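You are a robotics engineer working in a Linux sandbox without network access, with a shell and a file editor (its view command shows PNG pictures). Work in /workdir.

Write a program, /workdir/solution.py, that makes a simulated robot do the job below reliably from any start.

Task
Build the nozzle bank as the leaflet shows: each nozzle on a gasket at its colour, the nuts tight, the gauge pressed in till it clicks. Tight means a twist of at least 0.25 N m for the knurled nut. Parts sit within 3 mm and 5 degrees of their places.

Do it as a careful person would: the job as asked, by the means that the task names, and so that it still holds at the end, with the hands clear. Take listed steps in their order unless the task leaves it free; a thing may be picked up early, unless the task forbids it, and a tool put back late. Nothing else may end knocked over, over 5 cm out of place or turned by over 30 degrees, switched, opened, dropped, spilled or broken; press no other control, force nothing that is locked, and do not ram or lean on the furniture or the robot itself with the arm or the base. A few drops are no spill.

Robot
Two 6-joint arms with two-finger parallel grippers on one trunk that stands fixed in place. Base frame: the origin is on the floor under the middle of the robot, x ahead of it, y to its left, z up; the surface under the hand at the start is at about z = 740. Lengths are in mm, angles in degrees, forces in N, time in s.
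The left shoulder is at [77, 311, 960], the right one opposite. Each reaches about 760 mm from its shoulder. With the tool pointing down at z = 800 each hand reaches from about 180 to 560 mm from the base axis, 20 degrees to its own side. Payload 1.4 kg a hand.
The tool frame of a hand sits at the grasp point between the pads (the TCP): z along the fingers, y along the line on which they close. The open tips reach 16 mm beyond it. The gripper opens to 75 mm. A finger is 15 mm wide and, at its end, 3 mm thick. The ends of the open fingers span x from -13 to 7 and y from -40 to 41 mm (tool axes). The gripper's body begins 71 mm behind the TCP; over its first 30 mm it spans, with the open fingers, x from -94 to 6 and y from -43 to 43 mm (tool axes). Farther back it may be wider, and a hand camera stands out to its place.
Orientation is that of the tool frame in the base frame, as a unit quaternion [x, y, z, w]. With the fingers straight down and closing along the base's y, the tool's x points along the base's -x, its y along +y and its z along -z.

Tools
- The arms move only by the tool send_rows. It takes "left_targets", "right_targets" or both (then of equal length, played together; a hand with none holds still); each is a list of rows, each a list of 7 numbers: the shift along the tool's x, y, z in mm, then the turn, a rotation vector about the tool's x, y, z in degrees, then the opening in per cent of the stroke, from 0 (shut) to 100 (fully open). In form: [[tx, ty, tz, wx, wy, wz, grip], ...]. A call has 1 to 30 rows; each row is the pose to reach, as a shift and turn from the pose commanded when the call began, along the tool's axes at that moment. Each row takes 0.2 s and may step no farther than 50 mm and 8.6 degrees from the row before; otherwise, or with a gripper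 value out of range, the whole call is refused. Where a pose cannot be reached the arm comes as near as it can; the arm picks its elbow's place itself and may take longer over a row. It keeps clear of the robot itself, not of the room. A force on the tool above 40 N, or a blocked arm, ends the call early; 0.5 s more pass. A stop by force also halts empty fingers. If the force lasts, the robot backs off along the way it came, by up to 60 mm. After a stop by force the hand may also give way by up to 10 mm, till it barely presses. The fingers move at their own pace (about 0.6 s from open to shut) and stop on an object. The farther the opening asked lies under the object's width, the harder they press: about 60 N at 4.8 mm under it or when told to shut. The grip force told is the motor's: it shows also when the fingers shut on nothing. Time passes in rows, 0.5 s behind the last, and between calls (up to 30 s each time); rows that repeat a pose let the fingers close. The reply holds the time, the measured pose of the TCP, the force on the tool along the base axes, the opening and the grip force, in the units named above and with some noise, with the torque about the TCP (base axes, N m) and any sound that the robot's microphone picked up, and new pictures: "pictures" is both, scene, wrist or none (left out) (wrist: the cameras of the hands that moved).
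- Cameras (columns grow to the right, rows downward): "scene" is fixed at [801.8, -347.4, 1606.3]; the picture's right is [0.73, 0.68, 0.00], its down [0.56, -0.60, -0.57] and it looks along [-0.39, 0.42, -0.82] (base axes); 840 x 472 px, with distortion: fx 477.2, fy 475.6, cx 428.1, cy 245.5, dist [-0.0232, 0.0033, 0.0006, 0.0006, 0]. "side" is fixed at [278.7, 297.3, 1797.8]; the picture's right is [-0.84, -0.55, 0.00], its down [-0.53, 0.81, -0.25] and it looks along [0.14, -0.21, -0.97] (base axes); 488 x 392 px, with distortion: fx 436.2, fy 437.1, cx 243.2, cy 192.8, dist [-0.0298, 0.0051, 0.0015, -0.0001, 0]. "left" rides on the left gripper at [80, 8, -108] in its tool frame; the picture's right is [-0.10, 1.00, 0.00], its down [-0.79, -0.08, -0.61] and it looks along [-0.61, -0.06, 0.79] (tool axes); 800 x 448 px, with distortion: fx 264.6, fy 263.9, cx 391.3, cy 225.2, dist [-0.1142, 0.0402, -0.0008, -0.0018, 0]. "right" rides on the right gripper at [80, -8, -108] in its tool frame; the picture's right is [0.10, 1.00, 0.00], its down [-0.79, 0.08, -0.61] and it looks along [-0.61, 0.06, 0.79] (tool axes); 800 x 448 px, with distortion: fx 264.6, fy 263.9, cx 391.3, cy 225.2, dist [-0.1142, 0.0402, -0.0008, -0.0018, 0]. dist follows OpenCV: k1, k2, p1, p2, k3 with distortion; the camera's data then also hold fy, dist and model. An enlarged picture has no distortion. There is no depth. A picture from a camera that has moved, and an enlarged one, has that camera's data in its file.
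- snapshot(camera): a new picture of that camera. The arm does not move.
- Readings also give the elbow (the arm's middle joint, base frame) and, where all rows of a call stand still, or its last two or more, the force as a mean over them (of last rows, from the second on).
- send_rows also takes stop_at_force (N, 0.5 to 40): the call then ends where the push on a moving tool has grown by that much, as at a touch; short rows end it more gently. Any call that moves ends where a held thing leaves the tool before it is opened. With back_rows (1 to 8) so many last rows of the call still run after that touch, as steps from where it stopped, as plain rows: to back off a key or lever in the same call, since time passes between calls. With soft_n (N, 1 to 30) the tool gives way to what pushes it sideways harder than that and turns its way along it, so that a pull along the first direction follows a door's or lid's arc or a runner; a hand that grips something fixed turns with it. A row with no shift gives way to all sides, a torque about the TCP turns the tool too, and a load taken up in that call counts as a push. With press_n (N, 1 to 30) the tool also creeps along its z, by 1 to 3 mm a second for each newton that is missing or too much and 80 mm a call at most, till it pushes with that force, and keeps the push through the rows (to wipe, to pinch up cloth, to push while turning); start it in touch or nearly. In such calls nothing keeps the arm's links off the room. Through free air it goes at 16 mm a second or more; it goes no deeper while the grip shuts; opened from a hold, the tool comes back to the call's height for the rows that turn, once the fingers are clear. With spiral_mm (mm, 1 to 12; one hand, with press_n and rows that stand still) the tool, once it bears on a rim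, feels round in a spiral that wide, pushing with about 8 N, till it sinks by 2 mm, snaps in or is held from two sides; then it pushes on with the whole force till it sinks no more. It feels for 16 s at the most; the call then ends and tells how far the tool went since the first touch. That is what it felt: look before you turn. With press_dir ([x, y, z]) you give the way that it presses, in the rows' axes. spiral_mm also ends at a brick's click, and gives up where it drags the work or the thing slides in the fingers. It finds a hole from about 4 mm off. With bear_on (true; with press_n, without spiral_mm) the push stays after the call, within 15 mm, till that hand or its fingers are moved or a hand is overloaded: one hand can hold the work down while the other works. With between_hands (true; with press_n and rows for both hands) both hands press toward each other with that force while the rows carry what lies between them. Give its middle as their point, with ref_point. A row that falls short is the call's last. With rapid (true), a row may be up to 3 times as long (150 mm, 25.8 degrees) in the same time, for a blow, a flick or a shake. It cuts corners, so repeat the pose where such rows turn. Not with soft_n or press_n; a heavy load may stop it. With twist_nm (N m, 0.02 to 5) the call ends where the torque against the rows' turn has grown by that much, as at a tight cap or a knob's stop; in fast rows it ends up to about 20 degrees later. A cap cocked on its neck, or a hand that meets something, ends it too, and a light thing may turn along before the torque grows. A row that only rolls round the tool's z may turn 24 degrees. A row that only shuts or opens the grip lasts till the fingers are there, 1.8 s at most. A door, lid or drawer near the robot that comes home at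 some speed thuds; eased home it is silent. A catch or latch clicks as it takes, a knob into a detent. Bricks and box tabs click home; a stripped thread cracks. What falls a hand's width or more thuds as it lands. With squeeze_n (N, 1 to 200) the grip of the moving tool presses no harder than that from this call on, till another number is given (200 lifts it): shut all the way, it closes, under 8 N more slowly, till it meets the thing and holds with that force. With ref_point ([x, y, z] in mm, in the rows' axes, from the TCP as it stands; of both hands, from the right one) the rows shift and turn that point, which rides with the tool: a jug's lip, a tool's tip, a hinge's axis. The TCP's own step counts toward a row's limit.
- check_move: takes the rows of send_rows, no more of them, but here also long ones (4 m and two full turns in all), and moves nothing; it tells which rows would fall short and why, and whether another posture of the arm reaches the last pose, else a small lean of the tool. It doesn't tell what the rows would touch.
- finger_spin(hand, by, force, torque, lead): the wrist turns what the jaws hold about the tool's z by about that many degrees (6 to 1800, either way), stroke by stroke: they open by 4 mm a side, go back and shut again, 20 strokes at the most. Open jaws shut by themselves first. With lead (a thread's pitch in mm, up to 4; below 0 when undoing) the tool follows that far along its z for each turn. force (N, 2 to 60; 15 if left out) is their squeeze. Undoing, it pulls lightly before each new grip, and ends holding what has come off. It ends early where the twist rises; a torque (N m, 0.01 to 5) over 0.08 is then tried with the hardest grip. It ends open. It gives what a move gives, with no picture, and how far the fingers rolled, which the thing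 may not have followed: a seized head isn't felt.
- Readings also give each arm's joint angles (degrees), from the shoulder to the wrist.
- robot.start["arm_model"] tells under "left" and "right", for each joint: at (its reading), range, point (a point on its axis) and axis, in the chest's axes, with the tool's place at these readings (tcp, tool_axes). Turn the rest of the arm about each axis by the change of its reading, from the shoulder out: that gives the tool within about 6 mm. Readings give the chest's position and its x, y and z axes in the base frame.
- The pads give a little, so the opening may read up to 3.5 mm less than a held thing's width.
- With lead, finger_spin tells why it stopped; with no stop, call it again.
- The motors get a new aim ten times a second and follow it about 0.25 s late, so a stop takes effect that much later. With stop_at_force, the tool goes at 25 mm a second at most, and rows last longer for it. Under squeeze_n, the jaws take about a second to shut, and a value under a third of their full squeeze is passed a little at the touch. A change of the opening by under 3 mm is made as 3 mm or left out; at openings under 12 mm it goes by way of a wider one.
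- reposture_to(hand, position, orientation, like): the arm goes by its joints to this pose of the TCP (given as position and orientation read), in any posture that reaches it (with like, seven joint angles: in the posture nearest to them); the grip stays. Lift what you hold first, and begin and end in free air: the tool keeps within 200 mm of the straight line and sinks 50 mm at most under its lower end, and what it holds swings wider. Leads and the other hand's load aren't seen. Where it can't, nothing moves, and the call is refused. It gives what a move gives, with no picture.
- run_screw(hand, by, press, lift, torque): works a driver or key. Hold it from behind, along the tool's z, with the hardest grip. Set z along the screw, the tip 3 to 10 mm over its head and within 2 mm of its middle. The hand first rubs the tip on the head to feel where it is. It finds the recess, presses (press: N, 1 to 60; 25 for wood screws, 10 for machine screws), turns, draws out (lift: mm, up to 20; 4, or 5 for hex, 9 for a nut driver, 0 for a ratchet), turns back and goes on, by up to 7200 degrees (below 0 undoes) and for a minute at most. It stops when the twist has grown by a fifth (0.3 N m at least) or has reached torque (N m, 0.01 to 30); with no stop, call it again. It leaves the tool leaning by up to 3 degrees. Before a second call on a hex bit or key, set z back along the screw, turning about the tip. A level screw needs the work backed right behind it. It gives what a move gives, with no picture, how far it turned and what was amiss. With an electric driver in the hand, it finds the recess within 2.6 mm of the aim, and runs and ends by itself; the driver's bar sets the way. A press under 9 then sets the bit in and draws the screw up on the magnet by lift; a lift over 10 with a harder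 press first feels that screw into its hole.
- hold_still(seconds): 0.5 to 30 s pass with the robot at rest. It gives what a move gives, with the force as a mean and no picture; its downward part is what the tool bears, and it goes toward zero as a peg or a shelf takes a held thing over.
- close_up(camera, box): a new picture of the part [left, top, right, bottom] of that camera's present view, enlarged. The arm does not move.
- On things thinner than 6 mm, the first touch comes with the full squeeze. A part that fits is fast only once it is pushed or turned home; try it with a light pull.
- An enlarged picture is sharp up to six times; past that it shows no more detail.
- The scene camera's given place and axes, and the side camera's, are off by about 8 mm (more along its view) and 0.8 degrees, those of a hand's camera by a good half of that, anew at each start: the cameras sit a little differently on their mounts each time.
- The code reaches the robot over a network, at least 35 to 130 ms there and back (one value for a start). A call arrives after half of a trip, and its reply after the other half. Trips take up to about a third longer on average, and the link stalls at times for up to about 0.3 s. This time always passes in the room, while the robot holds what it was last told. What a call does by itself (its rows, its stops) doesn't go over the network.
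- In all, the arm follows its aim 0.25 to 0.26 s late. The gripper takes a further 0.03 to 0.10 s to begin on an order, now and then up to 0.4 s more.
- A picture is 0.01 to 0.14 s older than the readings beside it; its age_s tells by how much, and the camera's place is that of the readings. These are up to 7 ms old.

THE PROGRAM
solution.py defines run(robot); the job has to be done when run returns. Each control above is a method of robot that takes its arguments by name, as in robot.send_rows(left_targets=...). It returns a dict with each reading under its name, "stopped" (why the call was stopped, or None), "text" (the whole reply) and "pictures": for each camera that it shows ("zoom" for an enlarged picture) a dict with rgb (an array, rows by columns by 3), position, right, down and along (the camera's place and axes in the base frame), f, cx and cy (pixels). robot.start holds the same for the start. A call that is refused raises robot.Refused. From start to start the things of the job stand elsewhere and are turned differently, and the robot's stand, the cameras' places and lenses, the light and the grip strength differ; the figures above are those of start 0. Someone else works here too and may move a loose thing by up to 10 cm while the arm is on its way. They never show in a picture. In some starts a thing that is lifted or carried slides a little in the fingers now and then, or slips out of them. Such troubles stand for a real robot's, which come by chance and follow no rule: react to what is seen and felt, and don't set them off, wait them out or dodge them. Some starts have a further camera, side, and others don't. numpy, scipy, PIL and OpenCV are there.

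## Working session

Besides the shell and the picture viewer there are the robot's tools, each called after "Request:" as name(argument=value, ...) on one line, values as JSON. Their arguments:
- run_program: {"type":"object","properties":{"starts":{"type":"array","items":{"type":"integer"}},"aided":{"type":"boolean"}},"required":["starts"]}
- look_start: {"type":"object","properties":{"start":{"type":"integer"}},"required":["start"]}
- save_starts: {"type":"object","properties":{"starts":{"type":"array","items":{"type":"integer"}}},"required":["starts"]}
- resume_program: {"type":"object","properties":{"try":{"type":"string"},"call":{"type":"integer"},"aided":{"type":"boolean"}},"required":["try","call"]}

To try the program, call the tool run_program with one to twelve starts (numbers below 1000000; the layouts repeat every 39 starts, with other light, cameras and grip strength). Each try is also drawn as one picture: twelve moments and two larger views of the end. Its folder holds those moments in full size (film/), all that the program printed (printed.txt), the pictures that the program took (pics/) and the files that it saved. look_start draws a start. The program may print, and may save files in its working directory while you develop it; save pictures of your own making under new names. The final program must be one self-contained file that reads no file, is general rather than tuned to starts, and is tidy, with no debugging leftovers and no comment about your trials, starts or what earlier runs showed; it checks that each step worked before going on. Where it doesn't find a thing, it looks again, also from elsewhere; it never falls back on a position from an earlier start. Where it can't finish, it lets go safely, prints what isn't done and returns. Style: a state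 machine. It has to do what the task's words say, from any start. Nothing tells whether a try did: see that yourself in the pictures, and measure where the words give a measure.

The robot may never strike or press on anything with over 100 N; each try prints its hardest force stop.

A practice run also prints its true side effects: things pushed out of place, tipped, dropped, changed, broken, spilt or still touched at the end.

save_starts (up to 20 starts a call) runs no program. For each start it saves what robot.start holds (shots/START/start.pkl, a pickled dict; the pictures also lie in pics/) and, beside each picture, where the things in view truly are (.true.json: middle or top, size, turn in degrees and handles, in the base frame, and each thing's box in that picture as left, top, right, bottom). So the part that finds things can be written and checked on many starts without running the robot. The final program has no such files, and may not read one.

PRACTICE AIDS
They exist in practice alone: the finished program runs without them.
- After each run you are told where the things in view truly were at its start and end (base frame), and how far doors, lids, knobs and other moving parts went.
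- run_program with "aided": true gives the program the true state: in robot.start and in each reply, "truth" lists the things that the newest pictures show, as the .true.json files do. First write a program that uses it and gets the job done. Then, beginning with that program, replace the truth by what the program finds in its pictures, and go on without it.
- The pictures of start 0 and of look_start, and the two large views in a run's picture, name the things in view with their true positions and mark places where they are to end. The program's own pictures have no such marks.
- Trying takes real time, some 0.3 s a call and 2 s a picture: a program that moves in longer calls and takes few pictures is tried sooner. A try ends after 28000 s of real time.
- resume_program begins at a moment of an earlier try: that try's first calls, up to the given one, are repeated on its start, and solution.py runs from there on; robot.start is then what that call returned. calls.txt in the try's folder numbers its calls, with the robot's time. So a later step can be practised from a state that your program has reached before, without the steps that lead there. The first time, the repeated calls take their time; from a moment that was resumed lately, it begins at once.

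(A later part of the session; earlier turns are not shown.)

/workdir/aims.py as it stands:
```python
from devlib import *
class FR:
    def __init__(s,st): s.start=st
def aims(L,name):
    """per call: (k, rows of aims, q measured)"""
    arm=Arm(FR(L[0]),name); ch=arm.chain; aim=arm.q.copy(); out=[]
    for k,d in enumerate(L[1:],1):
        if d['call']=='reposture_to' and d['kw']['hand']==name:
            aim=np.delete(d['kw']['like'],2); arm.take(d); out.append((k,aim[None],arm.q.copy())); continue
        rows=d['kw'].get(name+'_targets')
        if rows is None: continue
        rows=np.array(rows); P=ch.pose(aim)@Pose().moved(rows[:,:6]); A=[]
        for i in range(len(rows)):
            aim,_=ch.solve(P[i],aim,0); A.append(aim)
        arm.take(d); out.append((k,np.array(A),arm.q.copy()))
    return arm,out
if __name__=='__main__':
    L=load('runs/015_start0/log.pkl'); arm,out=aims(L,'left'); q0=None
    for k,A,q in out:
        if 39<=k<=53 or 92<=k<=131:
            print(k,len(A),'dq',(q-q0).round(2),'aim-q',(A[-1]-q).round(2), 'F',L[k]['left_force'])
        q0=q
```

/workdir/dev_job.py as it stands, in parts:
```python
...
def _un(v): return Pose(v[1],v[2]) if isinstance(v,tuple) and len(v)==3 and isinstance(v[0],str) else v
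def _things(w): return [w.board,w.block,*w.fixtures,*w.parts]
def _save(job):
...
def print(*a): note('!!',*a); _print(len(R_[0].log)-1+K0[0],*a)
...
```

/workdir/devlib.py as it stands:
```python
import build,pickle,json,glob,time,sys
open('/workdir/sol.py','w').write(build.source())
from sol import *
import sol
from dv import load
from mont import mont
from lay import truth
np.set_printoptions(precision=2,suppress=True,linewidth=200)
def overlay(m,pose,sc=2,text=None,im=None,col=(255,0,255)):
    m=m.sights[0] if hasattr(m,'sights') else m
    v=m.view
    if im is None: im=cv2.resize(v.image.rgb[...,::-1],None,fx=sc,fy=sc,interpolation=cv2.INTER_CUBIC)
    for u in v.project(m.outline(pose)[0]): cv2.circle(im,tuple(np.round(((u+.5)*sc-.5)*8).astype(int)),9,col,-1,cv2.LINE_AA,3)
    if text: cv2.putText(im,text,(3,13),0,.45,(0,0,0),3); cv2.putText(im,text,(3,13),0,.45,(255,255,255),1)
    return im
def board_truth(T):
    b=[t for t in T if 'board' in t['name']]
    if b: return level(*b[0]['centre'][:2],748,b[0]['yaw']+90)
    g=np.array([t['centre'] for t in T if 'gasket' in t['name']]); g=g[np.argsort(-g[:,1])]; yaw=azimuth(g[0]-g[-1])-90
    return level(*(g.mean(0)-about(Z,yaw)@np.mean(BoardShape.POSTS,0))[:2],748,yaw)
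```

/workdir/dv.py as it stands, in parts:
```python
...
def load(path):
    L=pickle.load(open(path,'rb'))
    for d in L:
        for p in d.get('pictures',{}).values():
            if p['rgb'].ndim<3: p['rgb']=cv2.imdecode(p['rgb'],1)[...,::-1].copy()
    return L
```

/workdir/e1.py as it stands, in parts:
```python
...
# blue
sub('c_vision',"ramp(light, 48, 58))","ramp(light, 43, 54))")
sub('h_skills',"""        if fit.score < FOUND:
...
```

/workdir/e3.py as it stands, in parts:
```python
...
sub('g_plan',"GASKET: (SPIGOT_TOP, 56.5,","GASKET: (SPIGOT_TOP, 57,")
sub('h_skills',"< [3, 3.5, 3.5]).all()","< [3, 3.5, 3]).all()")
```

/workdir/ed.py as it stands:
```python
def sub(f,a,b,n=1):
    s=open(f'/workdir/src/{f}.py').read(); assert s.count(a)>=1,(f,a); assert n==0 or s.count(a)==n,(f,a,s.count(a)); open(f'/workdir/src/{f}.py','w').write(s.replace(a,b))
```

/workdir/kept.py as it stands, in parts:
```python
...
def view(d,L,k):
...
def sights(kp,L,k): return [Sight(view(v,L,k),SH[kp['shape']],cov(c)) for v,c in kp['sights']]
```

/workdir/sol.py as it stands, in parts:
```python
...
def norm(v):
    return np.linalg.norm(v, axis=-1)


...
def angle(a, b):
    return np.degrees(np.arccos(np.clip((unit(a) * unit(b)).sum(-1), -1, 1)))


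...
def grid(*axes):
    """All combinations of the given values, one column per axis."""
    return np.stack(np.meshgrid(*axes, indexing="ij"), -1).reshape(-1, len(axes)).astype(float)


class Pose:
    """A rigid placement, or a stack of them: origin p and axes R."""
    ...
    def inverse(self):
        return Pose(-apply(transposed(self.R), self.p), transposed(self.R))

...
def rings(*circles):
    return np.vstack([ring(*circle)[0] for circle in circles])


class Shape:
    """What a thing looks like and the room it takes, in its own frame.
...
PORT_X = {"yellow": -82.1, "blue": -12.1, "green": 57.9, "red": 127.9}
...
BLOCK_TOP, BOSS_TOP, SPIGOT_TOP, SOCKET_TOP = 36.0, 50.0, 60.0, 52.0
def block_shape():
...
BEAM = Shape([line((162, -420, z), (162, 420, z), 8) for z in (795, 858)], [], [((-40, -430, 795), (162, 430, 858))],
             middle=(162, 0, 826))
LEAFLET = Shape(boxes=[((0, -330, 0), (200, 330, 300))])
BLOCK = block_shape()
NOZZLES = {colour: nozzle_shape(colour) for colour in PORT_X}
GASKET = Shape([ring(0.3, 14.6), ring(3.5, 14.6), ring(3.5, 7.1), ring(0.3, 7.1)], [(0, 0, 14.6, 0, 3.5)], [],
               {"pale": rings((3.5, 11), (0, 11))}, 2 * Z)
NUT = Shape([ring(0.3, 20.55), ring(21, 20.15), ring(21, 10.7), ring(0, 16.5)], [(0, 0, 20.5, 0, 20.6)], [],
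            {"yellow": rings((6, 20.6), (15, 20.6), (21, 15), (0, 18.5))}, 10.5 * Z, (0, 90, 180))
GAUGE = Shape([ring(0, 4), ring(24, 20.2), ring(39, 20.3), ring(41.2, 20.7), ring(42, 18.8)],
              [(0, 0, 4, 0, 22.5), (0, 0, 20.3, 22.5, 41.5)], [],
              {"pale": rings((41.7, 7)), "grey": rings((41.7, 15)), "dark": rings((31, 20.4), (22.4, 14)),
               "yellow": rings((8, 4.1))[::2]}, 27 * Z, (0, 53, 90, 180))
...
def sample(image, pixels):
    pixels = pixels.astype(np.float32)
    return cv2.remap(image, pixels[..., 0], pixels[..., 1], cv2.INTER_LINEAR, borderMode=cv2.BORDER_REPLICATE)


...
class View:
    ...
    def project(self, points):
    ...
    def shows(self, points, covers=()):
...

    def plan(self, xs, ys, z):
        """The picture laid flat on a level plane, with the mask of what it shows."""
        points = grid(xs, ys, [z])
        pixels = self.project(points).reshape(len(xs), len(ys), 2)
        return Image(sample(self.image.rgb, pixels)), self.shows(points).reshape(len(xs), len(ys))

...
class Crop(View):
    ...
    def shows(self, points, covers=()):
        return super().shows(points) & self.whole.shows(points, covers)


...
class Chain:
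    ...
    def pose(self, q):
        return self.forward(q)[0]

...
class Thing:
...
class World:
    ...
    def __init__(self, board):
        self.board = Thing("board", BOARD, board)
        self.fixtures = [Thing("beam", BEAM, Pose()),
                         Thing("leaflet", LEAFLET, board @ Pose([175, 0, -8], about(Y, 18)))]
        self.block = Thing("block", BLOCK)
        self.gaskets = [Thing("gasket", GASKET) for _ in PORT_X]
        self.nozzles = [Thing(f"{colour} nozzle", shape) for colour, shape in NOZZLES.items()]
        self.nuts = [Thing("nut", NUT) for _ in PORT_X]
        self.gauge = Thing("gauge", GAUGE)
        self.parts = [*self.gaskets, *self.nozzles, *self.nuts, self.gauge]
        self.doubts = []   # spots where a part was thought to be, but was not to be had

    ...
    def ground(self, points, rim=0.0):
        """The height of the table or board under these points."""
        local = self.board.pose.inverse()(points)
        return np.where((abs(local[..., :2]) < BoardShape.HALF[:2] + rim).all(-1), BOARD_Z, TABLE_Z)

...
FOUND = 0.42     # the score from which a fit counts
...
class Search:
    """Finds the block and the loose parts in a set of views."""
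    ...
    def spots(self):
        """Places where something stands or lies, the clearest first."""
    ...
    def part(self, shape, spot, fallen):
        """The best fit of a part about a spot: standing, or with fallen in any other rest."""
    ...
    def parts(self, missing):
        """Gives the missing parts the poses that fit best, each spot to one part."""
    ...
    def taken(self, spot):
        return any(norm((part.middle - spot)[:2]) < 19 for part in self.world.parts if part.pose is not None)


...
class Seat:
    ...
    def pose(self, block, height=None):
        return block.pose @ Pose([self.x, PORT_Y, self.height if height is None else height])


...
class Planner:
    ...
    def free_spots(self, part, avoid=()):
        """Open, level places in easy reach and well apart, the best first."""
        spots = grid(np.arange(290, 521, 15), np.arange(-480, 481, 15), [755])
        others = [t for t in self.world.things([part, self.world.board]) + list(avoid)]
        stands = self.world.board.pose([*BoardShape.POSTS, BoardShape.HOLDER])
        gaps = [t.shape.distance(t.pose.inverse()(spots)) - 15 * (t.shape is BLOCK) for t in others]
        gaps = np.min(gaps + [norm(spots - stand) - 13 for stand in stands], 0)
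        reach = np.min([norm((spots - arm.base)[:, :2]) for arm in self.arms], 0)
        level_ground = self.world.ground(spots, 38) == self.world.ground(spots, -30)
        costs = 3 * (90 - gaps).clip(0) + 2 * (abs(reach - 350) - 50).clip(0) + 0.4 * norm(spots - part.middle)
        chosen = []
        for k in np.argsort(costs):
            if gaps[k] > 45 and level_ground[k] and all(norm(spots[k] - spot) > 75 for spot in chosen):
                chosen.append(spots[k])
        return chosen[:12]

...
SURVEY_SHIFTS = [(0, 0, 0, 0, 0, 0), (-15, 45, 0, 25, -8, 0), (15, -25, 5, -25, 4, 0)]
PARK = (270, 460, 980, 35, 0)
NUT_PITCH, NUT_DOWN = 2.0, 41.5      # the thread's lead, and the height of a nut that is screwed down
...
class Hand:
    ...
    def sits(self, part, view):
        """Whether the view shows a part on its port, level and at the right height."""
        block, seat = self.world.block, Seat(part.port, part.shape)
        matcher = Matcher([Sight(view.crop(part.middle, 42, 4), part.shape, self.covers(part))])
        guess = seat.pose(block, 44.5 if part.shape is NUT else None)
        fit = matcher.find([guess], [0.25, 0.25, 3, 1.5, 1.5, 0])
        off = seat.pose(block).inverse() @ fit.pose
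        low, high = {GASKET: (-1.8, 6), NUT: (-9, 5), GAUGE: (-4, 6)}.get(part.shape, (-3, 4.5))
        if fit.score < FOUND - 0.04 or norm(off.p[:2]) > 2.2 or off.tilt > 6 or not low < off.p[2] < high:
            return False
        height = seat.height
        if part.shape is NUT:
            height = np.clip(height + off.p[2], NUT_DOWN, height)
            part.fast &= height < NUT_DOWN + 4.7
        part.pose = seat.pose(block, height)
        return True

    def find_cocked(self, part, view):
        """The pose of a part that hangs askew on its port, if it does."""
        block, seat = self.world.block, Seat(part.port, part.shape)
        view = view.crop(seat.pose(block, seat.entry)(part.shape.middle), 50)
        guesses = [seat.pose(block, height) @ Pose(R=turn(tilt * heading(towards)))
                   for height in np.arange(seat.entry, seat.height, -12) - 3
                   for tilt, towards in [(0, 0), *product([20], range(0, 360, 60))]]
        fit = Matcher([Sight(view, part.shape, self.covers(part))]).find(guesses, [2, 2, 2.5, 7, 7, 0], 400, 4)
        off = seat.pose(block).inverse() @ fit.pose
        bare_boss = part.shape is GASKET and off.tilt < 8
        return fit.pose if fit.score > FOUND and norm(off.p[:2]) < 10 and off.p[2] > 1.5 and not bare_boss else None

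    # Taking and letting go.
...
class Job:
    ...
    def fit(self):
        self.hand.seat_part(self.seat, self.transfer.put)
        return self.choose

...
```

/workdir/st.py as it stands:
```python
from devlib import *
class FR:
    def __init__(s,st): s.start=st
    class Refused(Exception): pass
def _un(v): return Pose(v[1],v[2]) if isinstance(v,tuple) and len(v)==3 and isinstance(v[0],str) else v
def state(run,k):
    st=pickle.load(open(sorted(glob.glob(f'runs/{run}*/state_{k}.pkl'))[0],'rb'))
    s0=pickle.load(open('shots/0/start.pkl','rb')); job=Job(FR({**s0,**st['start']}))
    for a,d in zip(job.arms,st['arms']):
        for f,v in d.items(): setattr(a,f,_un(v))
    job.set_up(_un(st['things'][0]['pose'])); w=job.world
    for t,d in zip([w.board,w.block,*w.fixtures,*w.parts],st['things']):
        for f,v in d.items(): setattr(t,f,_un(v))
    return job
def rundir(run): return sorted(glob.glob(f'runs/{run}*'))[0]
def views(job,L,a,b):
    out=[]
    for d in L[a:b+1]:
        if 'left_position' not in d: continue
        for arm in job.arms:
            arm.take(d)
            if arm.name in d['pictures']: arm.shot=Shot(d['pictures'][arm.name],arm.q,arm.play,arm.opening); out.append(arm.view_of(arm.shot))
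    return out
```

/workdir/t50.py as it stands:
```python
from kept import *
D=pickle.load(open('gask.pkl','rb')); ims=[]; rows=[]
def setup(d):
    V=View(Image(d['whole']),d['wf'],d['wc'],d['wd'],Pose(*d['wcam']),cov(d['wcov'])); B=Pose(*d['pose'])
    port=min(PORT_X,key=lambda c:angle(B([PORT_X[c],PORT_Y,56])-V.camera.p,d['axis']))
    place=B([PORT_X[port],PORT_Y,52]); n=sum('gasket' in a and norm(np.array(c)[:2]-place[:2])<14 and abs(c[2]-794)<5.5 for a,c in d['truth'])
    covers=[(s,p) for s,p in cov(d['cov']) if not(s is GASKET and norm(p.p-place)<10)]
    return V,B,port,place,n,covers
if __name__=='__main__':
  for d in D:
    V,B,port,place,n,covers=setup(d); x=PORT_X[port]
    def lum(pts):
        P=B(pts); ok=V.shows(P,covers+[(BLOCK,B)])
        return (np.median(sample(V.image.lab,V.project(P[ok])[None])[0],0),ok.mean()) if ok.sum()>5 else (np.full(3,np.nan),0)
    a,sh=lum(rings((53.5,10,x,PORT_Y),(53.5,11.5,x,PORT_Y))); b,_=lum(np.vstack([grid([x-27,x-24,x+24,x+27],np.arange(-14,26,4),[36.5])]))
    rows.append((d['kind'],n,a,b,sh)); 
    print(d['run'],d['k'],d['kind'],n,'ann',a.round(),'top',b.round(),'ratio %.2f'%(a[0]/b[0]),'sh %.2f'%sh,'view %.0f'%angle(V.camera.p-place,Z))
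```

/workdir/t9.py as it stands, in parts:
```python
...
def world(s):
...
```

```bash
cd /workdir; python3 - <<'E'
from ed import sub
sub('b_shapes','''BLOCK = block_shape()
''','''NEXT_DOOR = Shape(boxes=[((-450, -900, 0), (200, -685, 350))], middle=(-125, -790, 175))   # equipment beside the bench
BLOCK = block_shape()
''')
sub('e_world','''        self.fixtures = [Thing("beam", BEAM, Pose()),
''','''        self.fixtures = [Thing("beam", BEAM, Pose()), Thing("next door", NEXT_DOOR, board),
''')
sub('h_skills','PARK = (270, 460, 980, 35, 0)','PARK = (270, 400, 980, 20, 0)')
sub('g_plan','''        level_ground = self.world.ground(spots, 38) == self.world.ground(spots, -30)
''','''        level_ground = self.world.ground(spots, 38) == self.world.ground(spots, -30)
        level_ground &= abs(spots - self.world.board.pose.p)[:, 1] < 420
''')
sub('h_skills','''        low, high = {GASKET: (-1.8, 6), NUT: (-9, 5), GAUGE: (-4, 6)}.get(part.shape, (-3, 4.5))
''','''        low, high = {GASKET: (-1.75, 6), NUT: (-9, 5), GAUGE: (-4, 6)}.get(part.shape, (-3, 4.5))
        if part.shape is GASKET:
            low -= self.creaminess(part, guess, view) / 0.6
''')
sub('h_skills','''        bare_boss = part.shape is GASKET and off.tilt < 8
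        return fit.pose if fit.score > FOUND and norm(off.p[:2]) < 10 and off.p[2] > 1.5 and not bare_boss else None
''','''        bare_boss = part.shape is GASKET and (off.tilt < 8 or self.creaminess(part, fit.pose, view) < 0)
        return fit.pose if fit.score > FOUND and norm(off.p[:2]) < 10 and off.p[2] > 1.5 and not bare_boss else None

    def creaminess(self, gasket, pose, view):
        """Above zero where a gasket's top would be, if that is lighter and warmer than the metal beside its port."""
        block, covers = self.world.block.pose, self.covers(gasket)
        beside = grid(PORT_X[gasket.port] + np.array([-27, -24, 24, 27]), np.arange(-14, 26, 4), [BLOCK_TOP + 0.5])
        top, metal = (view.colour_at(points, covers) for points in (pose(rings((3.5, 10), (3.5, 11.5))), block(beside)))
        return 0.0 if top is None or metal is None else top[2] - metal[2] + 15 * (top[0] / metal[0] - 1.04)
''')
sub('c_vision','''    def plan(self, xs, ys, z):
''','''    def colour_at(self, points, covers):
        """The typical Lab colour of the points that show, if enough do."""
        points = points[self.shows(points, covers)]
        return np.median(sample(self.image.lab, self.project(points)[None])[0], 0) if len(points) > 5 else None

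    def plan(self, xs, ys, z):
''')
E
sed -i 's/\*w.fixtures,/w.fixtures[0],w.fixtures[2],/' dev_job.py st.py; grep -n "fixtures" dev_job.py st.py; python3 t50.py | awk '{print}' | head -70; cat kept.py
```

```text
dev_job.py:50:def _things(w): return [w.board,w.block,w.fixtures[0],w.fixtures[2],*w.parts]
st.py:12:    for t,d in zip([w.board,w.block,w.fixtures[0],w.fixtures[2],*w.parts],st['things']):
021_start0 81 neg 0 ann [32. -2.  5.] top [82. -1.  2.] ratio 0.39 sh 0.11 view 31
021_start0 91 pos 1 ann [73. -1.  4.] top [68. -1.  3.] ratio 1.08 sh 1.00 view 25
021_start0 101 neg 0 ann [nan nan nan] top [67. -1.  4.] ratio nan sh 0.00 view 31
021_start0 108 pos 1 ann [78. -1.  5.] top [79. -1.  3.] ratio 0.99 sh 1.00 view 24
021_start0 126 neg 0 ann [48. -1.  5.] top [74. -0.  4.] ratio 0.65 sh 0.57 view 30
021_start0 136 neg 0 ann [47. -1.  6.] top [80. -0.  4.] ratio 0.59 sh 0.49 view 30
021_start0 144 neg 0 ann [52. -1.  5.] top [86. -0.  4.] ratio 0.60 sh 0.49 view 28
021_start0 171 neg 0 ann [57. -1.  5.] top [77. -0.  4.] ratio 0.74 sh 0.58 view 28
021_start0 177 pos 1 ann [82. -0.  6.] top [82. -0.  3.] ratio 0.99 sh 1.00 view 24
021_start0 188 neg 0 ann [52. -1.  5.] top [79. -0.  4.] ratio 0.66 sh 0.53 view 28
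021_start0 195 pos 1 ann [79. -0.  6.] top [79. -0.  4.] ratio 1.00 sh 1.00 view 24
021_start1 65 neg 0 ann [54. -1. -4.] top [88.  0. -4.] ratio 0.61 sh 0.47 view 30
021_start1 75 pos 1 ann [90.  0. -1.] top [82.  0. -4.] ratio 1.10 sh 1.00 view 25
021_start1 86 neg 0 ann [56. -1. -4.] top [89. -0. -4.] ratio 0.63 sh 0.49 view 31
021_start1 97 pos 1 ann [93.  0. -1.] top [86.  0. -4.] ratio 1.09 sh 1.00 view 27
021_start1 110 neg 0 ann [43. -1. -3.] top [65. -0. -2.] ratio 0.66 sh 0.51 view 28
021_start1 118 pos 1 ann [71. -0.  0.] top [69. -0. -2.] ratio 1.04 sh 1.00 view 26
021_start1 128 neg 0 ann [33. -2. -2.] top [73. -0. -2.] ratio 0.45 sh 0.45 view 30
021_start1 134 pos 1 ann [71. -0.  0.] top [69. -0. -2.] ratio 1.03 sh 1.00 view 24
021_start1 764 pos 1 ann [nan nan nan] top [65.  0.  2.] ratio nan sh 0.00 view 35
021_start13 66 neg 0 ann [58. -1.  1.] top [72. -0.  1.] ratio 0.81 sh 0.45 view 28
021_start13 73 pos 0 ann [93. -0.  3.] top [87. -0.  0.] ratio 1.06 sh 1.00 view 24
021_start13 82 neg 0 ann [68. -1.  0.] top [94. -0.  0.] ratio 0.72 sh 0.47 view 29
021_start13 90 pos 0 ann [98. -0.  2.] top [90. -0.  0.] ratio 1.10 sh 1.00 view 25
021_start13 99 neg 0 ann [66. -1.  0.] top [79. -0.  1.] ratio 0.84 sh 0.42 view 29
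021_start13 106 pos 0 ann [89. -0.  3.] top [84. -0.  0.] ratio 1.06 sh 1.00 view 25
021_start13 116 neg 0 ann [80. -0.  0.] top [93. -0.  1.] ratio 0.85 sh 0.43 view 29
021_start13 126 pos 0 ann [95. -0.  2.] top [82. -0.  1.] ratio 1.15 sh 1.00 view 26
021_start17 196 neg 0 ann [48. -2.  1.] top [66. -1.  2.] ratio 0.73 sh 0.40 view 31
021_start17 205 neg 0 ann [61. -2.  1.] top [73. -1.  2.] ratio 0.83 sh 0.53 view 28
021_start17 215 neg 0 ann [45. -2.  1.] top [68. -1.  1.] ratio 0.67 sh 0.49 view 29
021_start17 247 neg 0 ann [63. -1.  1.] top [67. -1.  2.] ratio 0.94 sh 0.57 view 29
021_start17 255 pos 1 ann [77. -0.  3.] top [70. -1.  2.] ratio 1.10 sh 1.00 view 26
021_start17 265 neg 0 ann [39. -2.  1.] top [67. -1.  2.] ratio 0.57 sh 0.47 view 31
021_start17 275 neg 0 ann [51. -2.  1.] top [72. -1.  2.] ratio 0.71 sh 0.45 view 29
021_start17 284 pos 1 ann [77. -0.  4.] top [75. -1.  2.] ratio 1.02 sh 1.00 view 25
021_start17 304 neg 0 ann [40. -3.  2.] top [71. -1.  2.] ratio 0.56 sh 0.38 view 22
021_start17 313 neg 0 ann [67. -2.  2.] top [66. -1.  2.] ratio 1.02 sh 0.47 view 22
021_start17 322 neg 0 ann [71. -1.  2.] top [59. -2.  2.] ratio 1.20 sh 0.53 view 22
021_start17 349 neg 0 ann [37. -2.  2.] top [75. -1.  2.] ratio 0.49 sh 0.40 view 28
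021_start17 356 pos 1 ann [74. -1.  4.] top [72. -1.  2.] ratio 1.03 sh 1.00 view 23
021_start17 365 neg 0 ann [55. -2.  2.] top [71. -1.  2.] ratio 0.78 sh 0.57 view 26
021_start17 375 pos 1 ann [82. -1.  4.] top [77. -1.  2.] ratio 1.06 sh 1.00 view 23
021_start2 87 neg 0 ann [68. -1.  0.] top [79. -0.  0.] ratio 0.85 sh 0.36 view 30
021_start2 94 pos 0 ann [82. -0.  2.] top [79. -0.  0.] ratio 1.04 sh 1.00 view 25
021_start2 103 neg 0 ann [60. -1.  0.] top [70. -0.  0.] ratio 0.86 sh 0.45 view 30
021_start2 110 pos 0 ann [88. -0.  2.] top [87. -0.  0.] ratio 1.02 sh 1.00 view 28
021_start2 122 neg 0 ann [56. -1. -1.] top [82. -1. -0.] ratio 0.68 sh 0.42 view 28
021_start2 129 pos 0 ann [83. -1.  2.] top [80. -1. -0.] ratio 1.04 sh 1.00 view 24
021_start2 139 neg 0 ann [45. -2. -0.] top [77. -1. -0.] ratio 0.57 sh 0.40 view 30
021_start2 149 neg 0 ann [58. -1. -0.] top [80. -1. -0.] ratio 0.73 sh 0.55 view 29
021_start2 159 pos 0 ann [77. -1.  2.] top [75. -1. -0.] ratio 1.04 sh 1.00 view 25
021_start20 193 neg 0 ann [72. -2. -2.] top [77. -1. -2.] ratio 0.93 sh 0.57 view 29
021_start20 200 pos 1 ann [87. -1.  1.] top [80. -1. -2.] ratio 1.10 sh 1.00 view 25
021_start20 213 neg 0 ann [49. -2. -2.] top [70. -1. -1.] ratio 0.70 sh 0.40 view 30
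021_start20 222 pos 1 ann [86. -1.  1.] top [78. -1. -2.] ratio 1.11 sh 1.00 view 26
021_start20 238 neg 0 ann [55. -2. -2.] top [78. -1. -2.] ratio 0.70 sh 0.30 view 24
021_start20 248 pos 1 ann [88. -1.  1.] top [84. -1. -2.] ratio 1.04 sh 1.00 view 20
021_start20 265 neg 0 ann [55. -1. -2.] top [80. -1. -1.] ratio 0.68 sh 0.36 view 30
021_start20 273 pos 1 ann [86. -0.  1.] top [83. -0. -1.] ratio 1.04 sh 1.00 view 26
021_start4 94 neg 0 ann [51.  1.  4.] top [65.  1.  4.] ratio 0.79 sh 0.49 view 29
021_start4 106 pos 0 ann [79.  1.  5.] top [73.  1.  3.] ratio 1.08 sh 1.00 view 25
021_start4 119 neg 0 ann [56.  0.  5.] top [68.  1.  4.] ratio 0.83 sh 0.53 view 29
021_start4 128 pos 0 ann [86.  1.  5.] top [80.  1.  3.] ratio 1.07 sh 1.00 view 26
021_start4 143 neg 0 ann [57.  1.  5.] top [83.  1.  5.] ratio 0.68 sh 0.49 view 30
021_start4 152 pos 0 ann [83.  1.  6.] top [75.  1.  5.] ratio 1.10 sh 1.00 view 26
021_start4 161 neg 0 ann [46.  1.  6.] top [69.  1.  5.] ratio 0.66 sh 0.51 view 31
021_start4 169 pos 0 ann [84.  1.  6.] top [76.  1.  5.] ratio 1.11 sh 1.00 view 28
021_start4 181 neg 0 ann [67.  1.  4.] top [78.  1.  4.] ratio 0.86 sh 0.55 view 24
021_start4 189 pos 0 ann [81.  1.  7.] top [83.  1.  4.] ratio 0.98 sh 1.00 view 19
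from devlib import *
SH={'gasket':GASKET,'nut':NUT,'gauge':GAUGE,'beam':BEAM,'board':STOCKED_BOARD,**NOZZLES,'block':BLOCK}
def cov(cs): return [(SH[n] if isinstance(n,str) else hand_shape(round(n)),Pose(p,R)) for n,p,R in cs]
def view(d,L,k):
    if d['rgb'] is None:
        want='zoom' if d['dist'] is None else None
        for j in (k,k-1,k-2):
            ps=[p for c,p in L[j].get('pictures',{}).items() if (c=='zoom')==(want=='zoom')]
            if ps: rgb=ps[0]['rgb']; break
    else: rgb=cv2.imdecode(d['rgb'],1)
    if 'whole' in d: return Crop(view(d['whole'],L,k),Image(rgb),d['focal'],d['centre'],Pose(*d['cam']))
    return View(Image(rgb),d['focal'],d['centre'],d['dist'],Pose(*d['cam']),cov(d['covers']))
def sights(kp,L,k): return [Sight(view(v,L,k),SH[kp['shape']],cov(c)) for v,c in kp['sights']]
```

```bash
cd /workdir; python3 - <<'E'
from ed import sub
sub('h_skills','low -= self.creaminess(part, guess, view) / 0.6','low -= max(self.creaminess(part, guess, view), -0.4) / 0.6')
E
for r in runs/028_*; do echo $r; grep -E "SURVEY|missing|!!" $r/notes.txt | cut -c1-150; ls $r | grep state | tr '\n' ' ' | cut -c1-400; echo; done
```

```text
runs/028_start14
0 SURVEY 
38   missing [] [9, 9]
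671 !! The nozzle bank is built.
state_111.pkl state_131.pkl state_152.pkl state_173.pkl state_191.pkl state_211.pkl state_249.pkl state_271.pkl state_291.pkl state_317.pkl state_339.pkl state_38.pkl state_419.pkl state_494.pkl state_53.pkl state_569.pkl state_648.pkl state_670.pkl state_71.pkl state_91.pkl 

runs/028_start17
0 SURVEY 
38   missing [] [9, 9]
199 !! Setback: the left arm does not reach that far
208 !! Setback: the gasket is not in the fingers
212 SURVEY 
250   missing ['gasket'] [9, 9]
371 !! Setback: the red nozzle is not where it was
373 SURVEY 
410   missing [] [9, 9]
878 !! The nozzle bank is built.
state_118.pkl state_138.pkl state_159.pkl state_179.pkl state_201.pkl state_261.pkl state_283.pkl state_309.pkl state_326.pkl state_346.pkl state_369.pkl state_38.pkl state_424.pkl state_451.pkl state_474.pkl state_493.pkl state_514.pkl state_534.pkl state_54.pkl state_612.pkl state_685.pkl state_71.pkl state_760.pkl state_84.pkl state_843.pkl state_877.pkl state_99.pkl 

runs/028_start22
0 SURVEY 
38   missing [] [9, 9]
130 !! Setback: the gasket is not in the fingers
131 !! Setback: the right arm was stopped: stopped in row 2 (right hand): the held thing left the tool; the commanded pose is now the measured one
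135 SURVEY 
173   missing ['nut'] [9, 9]
276 !! Setback: the green nozzle is not where it was
278 SURVEY 
315   missing [] [9, 9]
800 !! The nozzle bank is built.
state_118.pkl state_180.pkl state_210.pkl state_233.pkl state_257.pkl state_274.pkl state_328.pkl state_352.pkl state_370.pkl state_38.pkl state_395.pkl state_421.pkl state_445.pkl state_466.pkl state_54.pkl state_542.pkl state_617.pkl state_692.pkl state_75.pkl state_771.pkl state_799.pkl state_99.pkl 

runs/028_start23
0 SURVEY 
38   missing [] [9, 9]
691 !! The nozzle bank is built.
state_112.pkl state_131.pkl state_150.pkl state_171.pkl state_193.pkl state_210.pkl state_232.pkl state_250.pkl state_275.pkl state_294.pkl state_321.pkl state_344.pkl state_38.pkl state_426.pkl state_503.pkl state_53.pkl state_582.pkl state_664.pkl state_690.pkl state_73.pkl state_91.pkl 

runs/028_start26
0 SURVEY 
38   missing [] [9, 8]
235 !! Setback: the fingers do not get round the red nozzle
237 SURVEY 
272   missing [] [9, 8]
297 !! Setback: the fingers do not get round the red nozzle
299 SURVEY 
336   missing [] [9, 8]
361 !! Setback: the fingers do not get round the red nozzle
363 SURVEY 
400   missing [] [9, 8]
534 !! Setback: the nut is not where it was
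536 SURVEY 
572   missing [] [9, 8]
975 !! The nozzle bank is built.
state_107.pkl state_132.pkl state_154.pkl state_173.pkl state_196.pkl state_218.pkl state_286.pkl state_350.pkl state_38.pkl state_414.pkl state_437.pkl state_457.pkl state_479.pkl state_509.pkl state_532.pkl state_54.pkl state_586.pkl state_606.pkl state_627.pkl state_70.pkl state_706.pkl state_781.pkl state_857.pkl state_87.pkl state_944.pkl state_974.pkl 

runs/028_start27
0 SURVEY 
38   missing [] [9, 9]
94 !! Setback: the left arm was stopped: stopped in row 4 (left hand): the held thing left the tool; the commanded pose is now the measured one
98 SURVEY 
135   missing [] [9, 9]
167 !! Setback: the gasket does not sit on its place
291 !! Setback: the left arm was stopped: stopped in row 6 (left hand): the held thing left the tool; the commanded pose is now the measured one
295 SURVEY 
332   missing ['blue nozzle'] [9, 9]
352 !! Setback: the left arm was stopped: stopped in row 5 (left hand): the force on the tool passed its limit at 42 N (the readings are from after th
359 !! Setback: the left arm was stopped: stopped in row 5 (left hand): the force on the tool passed its limit at 43 N (the readings are from after th
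361 SURVEY 
398   missing [] [9, 9]
961 !! The nozzle bank is built.
state_135.pkl state_169.pkl state_193.pkl state_219.pkl state_241.pkl state_260.pkl state_282.pkl state_345.pkl state_354.pkl state_38.pkl state_411.pkl state_430.pkl state_460.pkl state_486.pkl state_513.pkl state_52.pkl state_537.pkl state_565.pkl state_596.pkl state_619.pkl state_66.pkl state_698.pkl state_776.pkl state_84.pkl state_855.pkl state_932.pkl state_960.pkl 

runs/028_start5
0 SURVEY 
38   missing [] [9, 9]
142 !! Setback: there is no way to take the gasket
144 SURVEY 
182   missing [] [9, 9]
312 !! Setback: the right arm was stopped: stopped in row 6 (right hand): the held thing left the tool; the commanded pose is now the measured one
316 SURVEY 
354   missing [] [9, 9]
373 !! Setback: the left arm does not reach that far
839 !! The nozzle bank is built.
state_119.pkl state_142.pkl state_193.pkl state_215.pkl state_236.pkl state_257.pkl state_281.pkl state_301.pkl state_368.pkl state_375.pkl state_38.pkl state_394.pkl state_419.pkl state_442.pkl state_462.pkl state_484.pkl state_505.pkl state_58.pkl state_583.pkl state_659.pkl state_734.pkl state_75.pkl state_811.pkl state_838.pkl state_97.pkl 

runs/028_start8
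0 SURVEY 
38   missing [] [9, 9]
86 !! Setback: the gasket does not sit on its place
95 !! Setback: the left arm was stopped: stopped in row 4 (left hand): the held thing left the tool; the commanded pose is now the measured one
99 SURVEY 
136   missing [] [9, 9]
146 !! Setback: the gasket is not in the fingers
150 SURVEY 
187   missing [] [9, 9]
246 !! Setback: there is no way to take the gasket
248 SURVEY 
286   missing [] [9, 9]
298 !! Setback: the left arm does not reach that far
300 !! Setback: there is no way to take the gasket
302 SURVEY 
339   missing [] [9, 9]
351 !! Setback: the left arm does not reach that far
354 !! Not done: put on the gasket at the yellow port; put on the red nozzle at the red port; put on the green nozzle at the green port; put on the bl
state_136.pkl state_187.pkl state_206.pkl state_223.pkl state_246.pkl state_296.pkl state_300.pkl state_349.pkl state_38.pkl state_52.pkl state_68.pkl state_88.pkl 
```

```bash
cd /workdir; cat > t52.py <<'E'
# surveys: found parts against the truth, and the best phantoms
from st import *
from kept import *
def go(run,a,b,k):
    L=load(rundir(run)+'/log.pkl'); job=state(run,k); w=job.world
    V=views(job,L,a,b); T=[d['truth'] for d in L[a:b+1] if d.get('truth')]
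    TT={}
    for t in T:
        for u in t: TT[(u['name'],tuple(np.round(np.array(u['centre'])/4)))]=u
    TT=list(TT.values()); del L
    s=Search(w,V); loose=[p for p in w.parts if not p.port]
    for p in loose: p.pose=None
    t0=time.time(); s.parts(loose); print(run,a,'missing',[p.name for p in loose if p.pose is None],'%.0fs'%(time.time()-t0))
    for p in loose:
        if p.pose is None: continue
        key=p.name.split()[-1] if 'nozzle' not in p.name else p.name
        d=min([norm(np.array(u['centre'])-p.middle) for u in TT if key in u['name']] or [999])
        el=[round(angle(x.view.camera.p-p.middle,Z)) for x in s.sights(p.shape,p.pose,[p])]
        if d>7: print('   wrong',p.name,w.board.pose.inverse()(p.middle).round(),round(d),el)
    for spot in [x for x in s.spots() if not s.taken(x)]:
        for shape,n in ((GASKET,'gasket'),(NUT,'nut'),(GAUGE,'gauge')):
            f=s.part(shape,spot,False)
            if f.score>0.33 and not s.taken(f.pose(shape.middle)): print('   phantom',n,'%.2f'%f.score,'%.2f'%f.shown,w.board.pose.inverse()(f.pose(shape.middle)).round(),[round(angle(x.view.camera.p-spot,Z)) for x in s.sights(shape,f.pose)])
for a in sys.argv[1:]:
    r,x,y,k=a.split(':'); go(r,int(x),int(y),int(k))
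E
(python3 t52.py 028_start8:99:136:136 028_start8:150:187:187 028_start8:248:286:296 028_start5:0:38:38 028_start5:144:182:193 028_start27:295:332:345 > o1.txt 2>&1 &
python3 t52.py 028_start17:212:250:261 028_start22:135:173:180 028_start14:0:38:38 028_start23:0:38:38 028_start26:237:272:286 > o2.txt 2>&1; wait); sleep 20; cat o1.txt o2.txt
```

```text
028_start8 99 missing [] 21s
   wrong gasket [-119.  106.   11.] 7 [35, 42, 38]
   wrong gasket [139. 309.   3.] 336 [58, 61, 68]
   wrong yellow nozzle [-90. 247.  21.] 8 [32, 29, 44]
   wrong blue nozzle [-191.  308.   13.] 9 [42, 50, 38]
   wrong green nozzle [-206.  152.   13.] 8 [28, 47, 47]
   wrong red nozzle [-58. 305.  21.] 8 [37, 43, 26]
   wrong nut [-253. -202.    2.] 7 [36, 34, 35]
   wrong gauge [-150. -171.   18.] 12 [35, 47, 28]
   phantom gauge 0.35 1.00 [191. 127.  18.] [62, 59, 63]
   phantom gasket 0.44 1.00 [130. 246.   8.] [52, 59, 60]
   phantom gasket 0.33 1.00 [147. -76.   7.] [63, 65, 61]
   phantom gasket 0.37 1.00 [154. 170.   5.] [55, 59, 61]
028_start8 150 missing [] 24s
   wrong gasket [-118.  -53.   11.] 7 [35, 37, 38]
   wrong gasket [-118.  106.   11.] 7 [42, 39, 49]
   wrong gasket [146. -42.   7.] 269 [60, 57, 63]
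   wrong yellow nozzle [-90. 247.  21.] 8 [39, 43, 30]
   wrong blue nozzle [-191.  307.   13.] 8 [43, 24, 29]
   wrong green nozzle [-206.  151.   13.] 7 [48, 47, 30]
   wrong red nozzle [-59. 305.  21.] 7 [42, 40, 44]
   wrong nut [-251. -203.    2.] 8 [36, 48, 35]
   wrong nut [ -10. -265.   10.] 7 [43, 47, 54]
   wrong gauge [-150. -160.   15.] 13 [40, 48, 51]
   phantom gasket 0.35 1.00 [143. 308.  -5.] [49, 58, 68]
   phantom gasket 0.34 1.00 [158. 131.   1.] [57, 59, 57]
   phantom gasket 0.46 1.00 [ 137. -114.   13.] [59, 56, 59]
028_start8 248 missing [] 24s
   wrong gasket [140. 173.  11.] 448 [59, 62, 60]
   wrong yellow nozzle [-91. 248.  21.] 8 [29, 43, 46]
   wrong blue nozzle [-191.  308.   13.] 9 [30, 23, 61]
   wrong green nozzle [-206.  152.   13.] 8 [48, 45, 27]
   wrong red nozzle [-59. 305.  21.] 7 [26, 42, 43]
   wrong nut [-252. -203.    2.] 7 [36, 43, 34]
   wrong gauge [-150. -160.   14.] 13 [43, 35, 44]
   phantom gauge 0.38 1.00 [190. 130.  17.] [63, 61, 67]
028_start5 0 missing [] 19s
   wrong gasket [ 170. -229.   -3.] 326 [61, 63, 60]
   wrong gasket [-118. -115.   11.] 26 [34, 34, 49]
   wrong gasket [-119.  106.   11.] 25 [35, 48, 34]
   wrong gasket [-119.  -53.   11.] 25 [38, 43, 46]
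   wrong yellow nozzle [-95. 238.  21.] 25 [33, 36, 49]
   wrong blue nozzle [-288.  180.   13.] 25 [45, 56, 27]
   wrong green nozzle [-148.  223.   21.] 25 [29, 36, 45]
   wrong red nozzle [-84. 307.  21.] 24 [43, 26, 40]
   wrong nut [-119. -252.   10.] 26 [35, 41, 36]
   wrong nut [ -47. -252.   10.] 25 [43, 45, 49]
   wrong nut [  61. -272.   10.] 25 [53, 52, 59]
   wrong nut [-119. -325.   10.] 27 [43, 38, 60]
   wrong gauge [-144. -179.   27.] 27 [47, 30, 51]
   phantom gasket 0.60 1.00 [-119.  168.   12.] [39, 39, 35]
   phantom gauge 0.36 1.00 [179.  74.  17.] [65, 63, 62]
   phantom gasket 0.51 1.00 [ 163. -101.    1.] [62, 64, 64]
028_start5 144 missing [] 16s
   wrong gasket [-118.  168.   11.] 25 [36, 43, 37]
   wrong yellow nozzle [-94. 238.  21.] 25 [39, 45, 41]
   wrong blue nozzle [-289.  179.   13.] 26 [38, 39, 32]
   wrong green nozzle [-148.  222.   21.] 26 [35, 38, 33]
   wrong red nozzle [-84. 307.  21.] 24 [35, 30, 43]
   wrong nut [-119. -252.   10.] 26 [34, 45, 38]
   wrong nut [-119. -324.   10.] 26 [28, 37, 51]
   wrong nut [  62. -272.   10.] 25 [54, 48, 56]
   wrong nut [ -47. -252.   10.] 26 [43, 39, 51]
   wrong gauge [-144. -179.   27.] 27 [37, 42, 36]
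   phantom gasket 0.41 1.00 [135. 310.   4.] [52, 58, 60]
   phantom gasket 0.46 1.00 [137. 245.   2.] [54, 59, 60]
   phantom gauge 0.42 1.00 [178.  68.  15.] [63, 63, 67]
   phantom gasket 0.34 1.00 [151.  -3.   5.] [64, 64, 62]
   phantom gasket 0.56 1.00 [ 163. -100.    1.] [62, 60, 61]
028_start27 295 missing ['blue nozzle'] 31s
   wrong yellow nozzle [-58. 235.  21.] 13 [32, 43, 48]
   wrong green nozzle [-191.  231.    4.] 14 [42, 48, 59]
   wrong nut [-133. -368.    8.] 18 [43, 22, 27]
   wrong nut [  30. -320.   10.] 19 [30, 43, 63]
   wrong nut [  26. -255.   10.] 19 [39, 42, 31]
   wrong nut [-118. -252.   10.] 17 [42, 32, 27]
   wrong gauge [-156. -179.   19.] 18 [46, 45, 34]
028_start17 212 missing [] 28s
   wrong yellow nozzle [-200.  404.   13.] 8 [34, 25, 59]
   wrong blue nozzle [-179.  295.    4.] 8 [34, 44, 50]
   wrong green nozzle [-246.  152.   13.] 8 [33, 29, 47]
   wrong red nozzle [-298.  357.   13.] 9 [45, 11, 66]
   wrong gauge [ -92. -238.   27.] 11 [48, 47, 46]
   phantom gasket 0.40 1.00 [145. 312.  -0.] [63, 69, 70]
   phantom gasket 0.38 1.00 [139. 241.   3.] [62, 62, 63]
   phantom gauge 0.43 1.00 [196. 157.  18.] [64, 64, 65]
028_start22 135 missing ['nut'] 51s
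   wrong blue nozzle [-270.  268.   13.] 7 [51, 52, 24]
   wrong red nozzle [-71. 348.  21.] 8 [36, 42, 26]
   wrong gauge [-156. -308.    5.] 169 [44, 36, 36]
   phantom gauge 0.52 1.00 [-184. -138.   18.] [41, 45, 43]
   phantom gasket 0.48 1.00 [141. 313.   1.] [52, 58, 60]
   phantom gasket 0.35 1.00 [ 143. -345.    2.] [58, 61, 68]
028_start14 0 missing [] 19s
   wrong gasket [-119.  168.   11.] 9 [34, 41, 35]
   wrong gasket [-119.  106.   11.] 8 [35, 44, 37]
   wrong gasket [-118. -115.   11.] 7 [33, 45, 45]
   wrong gasket [-118.  -53.   11.] 8 [39, 39, 40]
   wrong yellow nozzle [-59. 235.  21.] 9 [37, 34, 53]
   wrong blue nozzle [-264.  270.   13.] 9 [34, 57, 20]
   wrong green nozzle [-148.  233.   21.] 9 [38, 38, 40]
   wrong red nozzle [-58. 345.  21.] 9 [25, 47, 43]
   wrong nut [-158. -239.    9.] 8 [38, 48, 49]
   wrong nut [ -47. -233.   10.] 8 [46, 45, 42]
   wrong nut [  26. -267.   10.] 8 [51, 49, 54]
   wrong gauge [ -89. -165.   27.] 11 [39, 38, 53]
   phantom gasket 0.46 1.00 [141. 310.   1.] [51, 57, 65]
   phantom gasket 0.37 1.00 [130. 252.   7.] [58, 53, 54]
   phantom nut 0.45 0.50 [145.  45.   6.] [69, 61, 70]
   phantom gauge 0.39 1.00 [193. 137.  19.] [61, 63, 71]
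   phantom gasket 0.44 1.00 [174.  79.  -4.] [60, 55, 64]
   phantom gasket 0.35 1.00 [164. 141.   8.] [62, 59, 55]
   phantom gauge 0.42 1.00 [153. 148.  29.] [62, 59, 63]
028_start23 0 missing [] 19s
   wrong gasket [-119.  106.   11.] 11 [35, 36, 50]
   wrong gasket [-119.  168.   11.] 10 [31, 43, 28]
   wrong gasket [-117. -115.   11.] 16 [44, 48, 52]
   wrong gasket [-119.  -53.   11.] 14 [42, 41, 53]
   wrong yellow nozzle [-90. 260.  21.] 9 [29, 51, 50]
   wrong green nozzle [-310.   75.   13.] 12 [47, 57, 20]
   wrong red nozzle [-80. 318.  21.] 8 [35, 46, 54]
   wrong nut [-261. -295.    2.] 19 [40, 42, 48]
   wrong nut [ -46. -325.   10.] 19 [50, 52, 50]
   wrong nut [ -31. -227.   10.] 18 [52, 51, 58]
   wrong nut [-158. -247.    8.] 17 [35, 36, 49]
   wrong gauge [-114. -181.   33.] 19 [47, 51, 55]
   phantom gasket 0.37 1.00 [178.  54.  -6.] [65, 67, 64]
   phantom gauge 0.42 1.00 [188.  63.  18.] [65, 67, 64]
   phantom gasket 0.38 1.00 [138. 240.   3.] [56, 61, 68]
   phantom gasket 0.34 1.00 [142. 309.   1.] [56, 62, 61]
   phantom gasket 0.38 1.00 [152. 117.   3.] [62, 58, 66]
   phantom gasket 0.33 1.00 [ 139. -342.    6.] [62, 64, 62]
   phantom gasket 0.45 1.00 [150. -10.   6.] [62, 63, 67]
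028_start26 237 missing [] 14s
   wrong gauge [-137. -195.   27.] 10 [39, 48, 43]
   phantom gasket 0.50 1.00 [136. 241.   3.] [54, 60, 61]
   phantom gasket 0.46 1.00 [147. 315.  -2.] [63, 70, 74]
```

```bash
cd /workdir; cat calls.py; cat t46.py; cat dv.py | head -30
```

```text
import pickle,sys,numpy as np
from devlib import *
from aims import aims
def dump(run,name,a,b):
    L=pickle.load(open(sorted(glob.glob(f'runs/{run}*'))[0]+'/log.pkl','rb'))
    for d in L: d.setdefault('pictures',{})
    arm,out=aims([d for d in L],name)
    np.set_printoptions(precision=1)
    for k,A,q in out:
        if a<=k<=b:
            d=L[k]; print(k,len(A),'q',q,'aim-q',A[-1]-q,'p',d[name+'_position'],'F',d[name+'_force'],'M',d[name+'_moment'],'w',d[name+'_grip_width'],(d['stopped'] or '')[:50],d.get('heard') or '')
if __name__=='__main__':
    for s in sys.argv[1:]:
        run,name,a,b=s.split(':'); print('==',s); dump(run,name,int(a),int(b))
from devlib import *
np.set_printoptions(precision=1,linewidth=200)
rows=[]
for d in sorted(glob.glob('runs/023_*/notes.txt')):
    N=open(d).read().split('\n'); L=pickle.load(open(d[:-9]+'log.pkl','rb'))
    for l in N:
        w=l.split(); k=int(w[0])
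        if len(w)>2 and w[1]=='round':
            arm=w[2]; name=w[3] if w[3] in('gasket','nut','block','gauge') else 'nozzle'
            dp=np.array(L[k+1][arm+'_position'])-L[k][arm+'_position']; dq=(np.array(L[k+1][arm+'_joint angles'])-L[k][arm+'_joint angles'])[[0,1,3,4,5,6]]
            rows.append((name,dp,dq,L[k+1]['time_s']-L[k]['time_s']))
            if name=='gasket' and len(rows)%3==0: print(d[5:16],k,dp,dq,L[k][arm+'_force'],L[k+1][arm+'_force'],rows[-1][3])
        if len(w)>2 and w[1]=='settle' and L[k+1].get('pictures'): pass
    st=[(np.array(L[k][a+'_position'])-L[k-1][a+'_position']) for k in range(1,len(L)) for a in('left','right') if a in L[k].get('pictures',{}) and L[k]['call']=='send_rows' and a+'_position' in L[k-1]]
    print('   still moves on shoot: mean',np.mean(st,0),'abs',np.abs(st).mean(0))
for n in('gasket','nozzle','nut','gauge','block'):
    D=np.array([r[1] for r in rows if r[0]==n]); print(n,len(D),D.mean(0),D.std(0))
import pickle, cv2, numpy as np
from scipy.spatial.transform import Rotation as Rot
np.set_printoptions(precision=2,suppress=True,linewidth=200)
def load(path):
    L=pickle.load(open(path,'rb'))
    for d in L:
        for p in d.get('pictures',{}).values():
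            if p['rgb'].ndim<3: p['rgb']=cv2.imdecode(p['rgb'],1)[...,::-1].copy()
    return L
```

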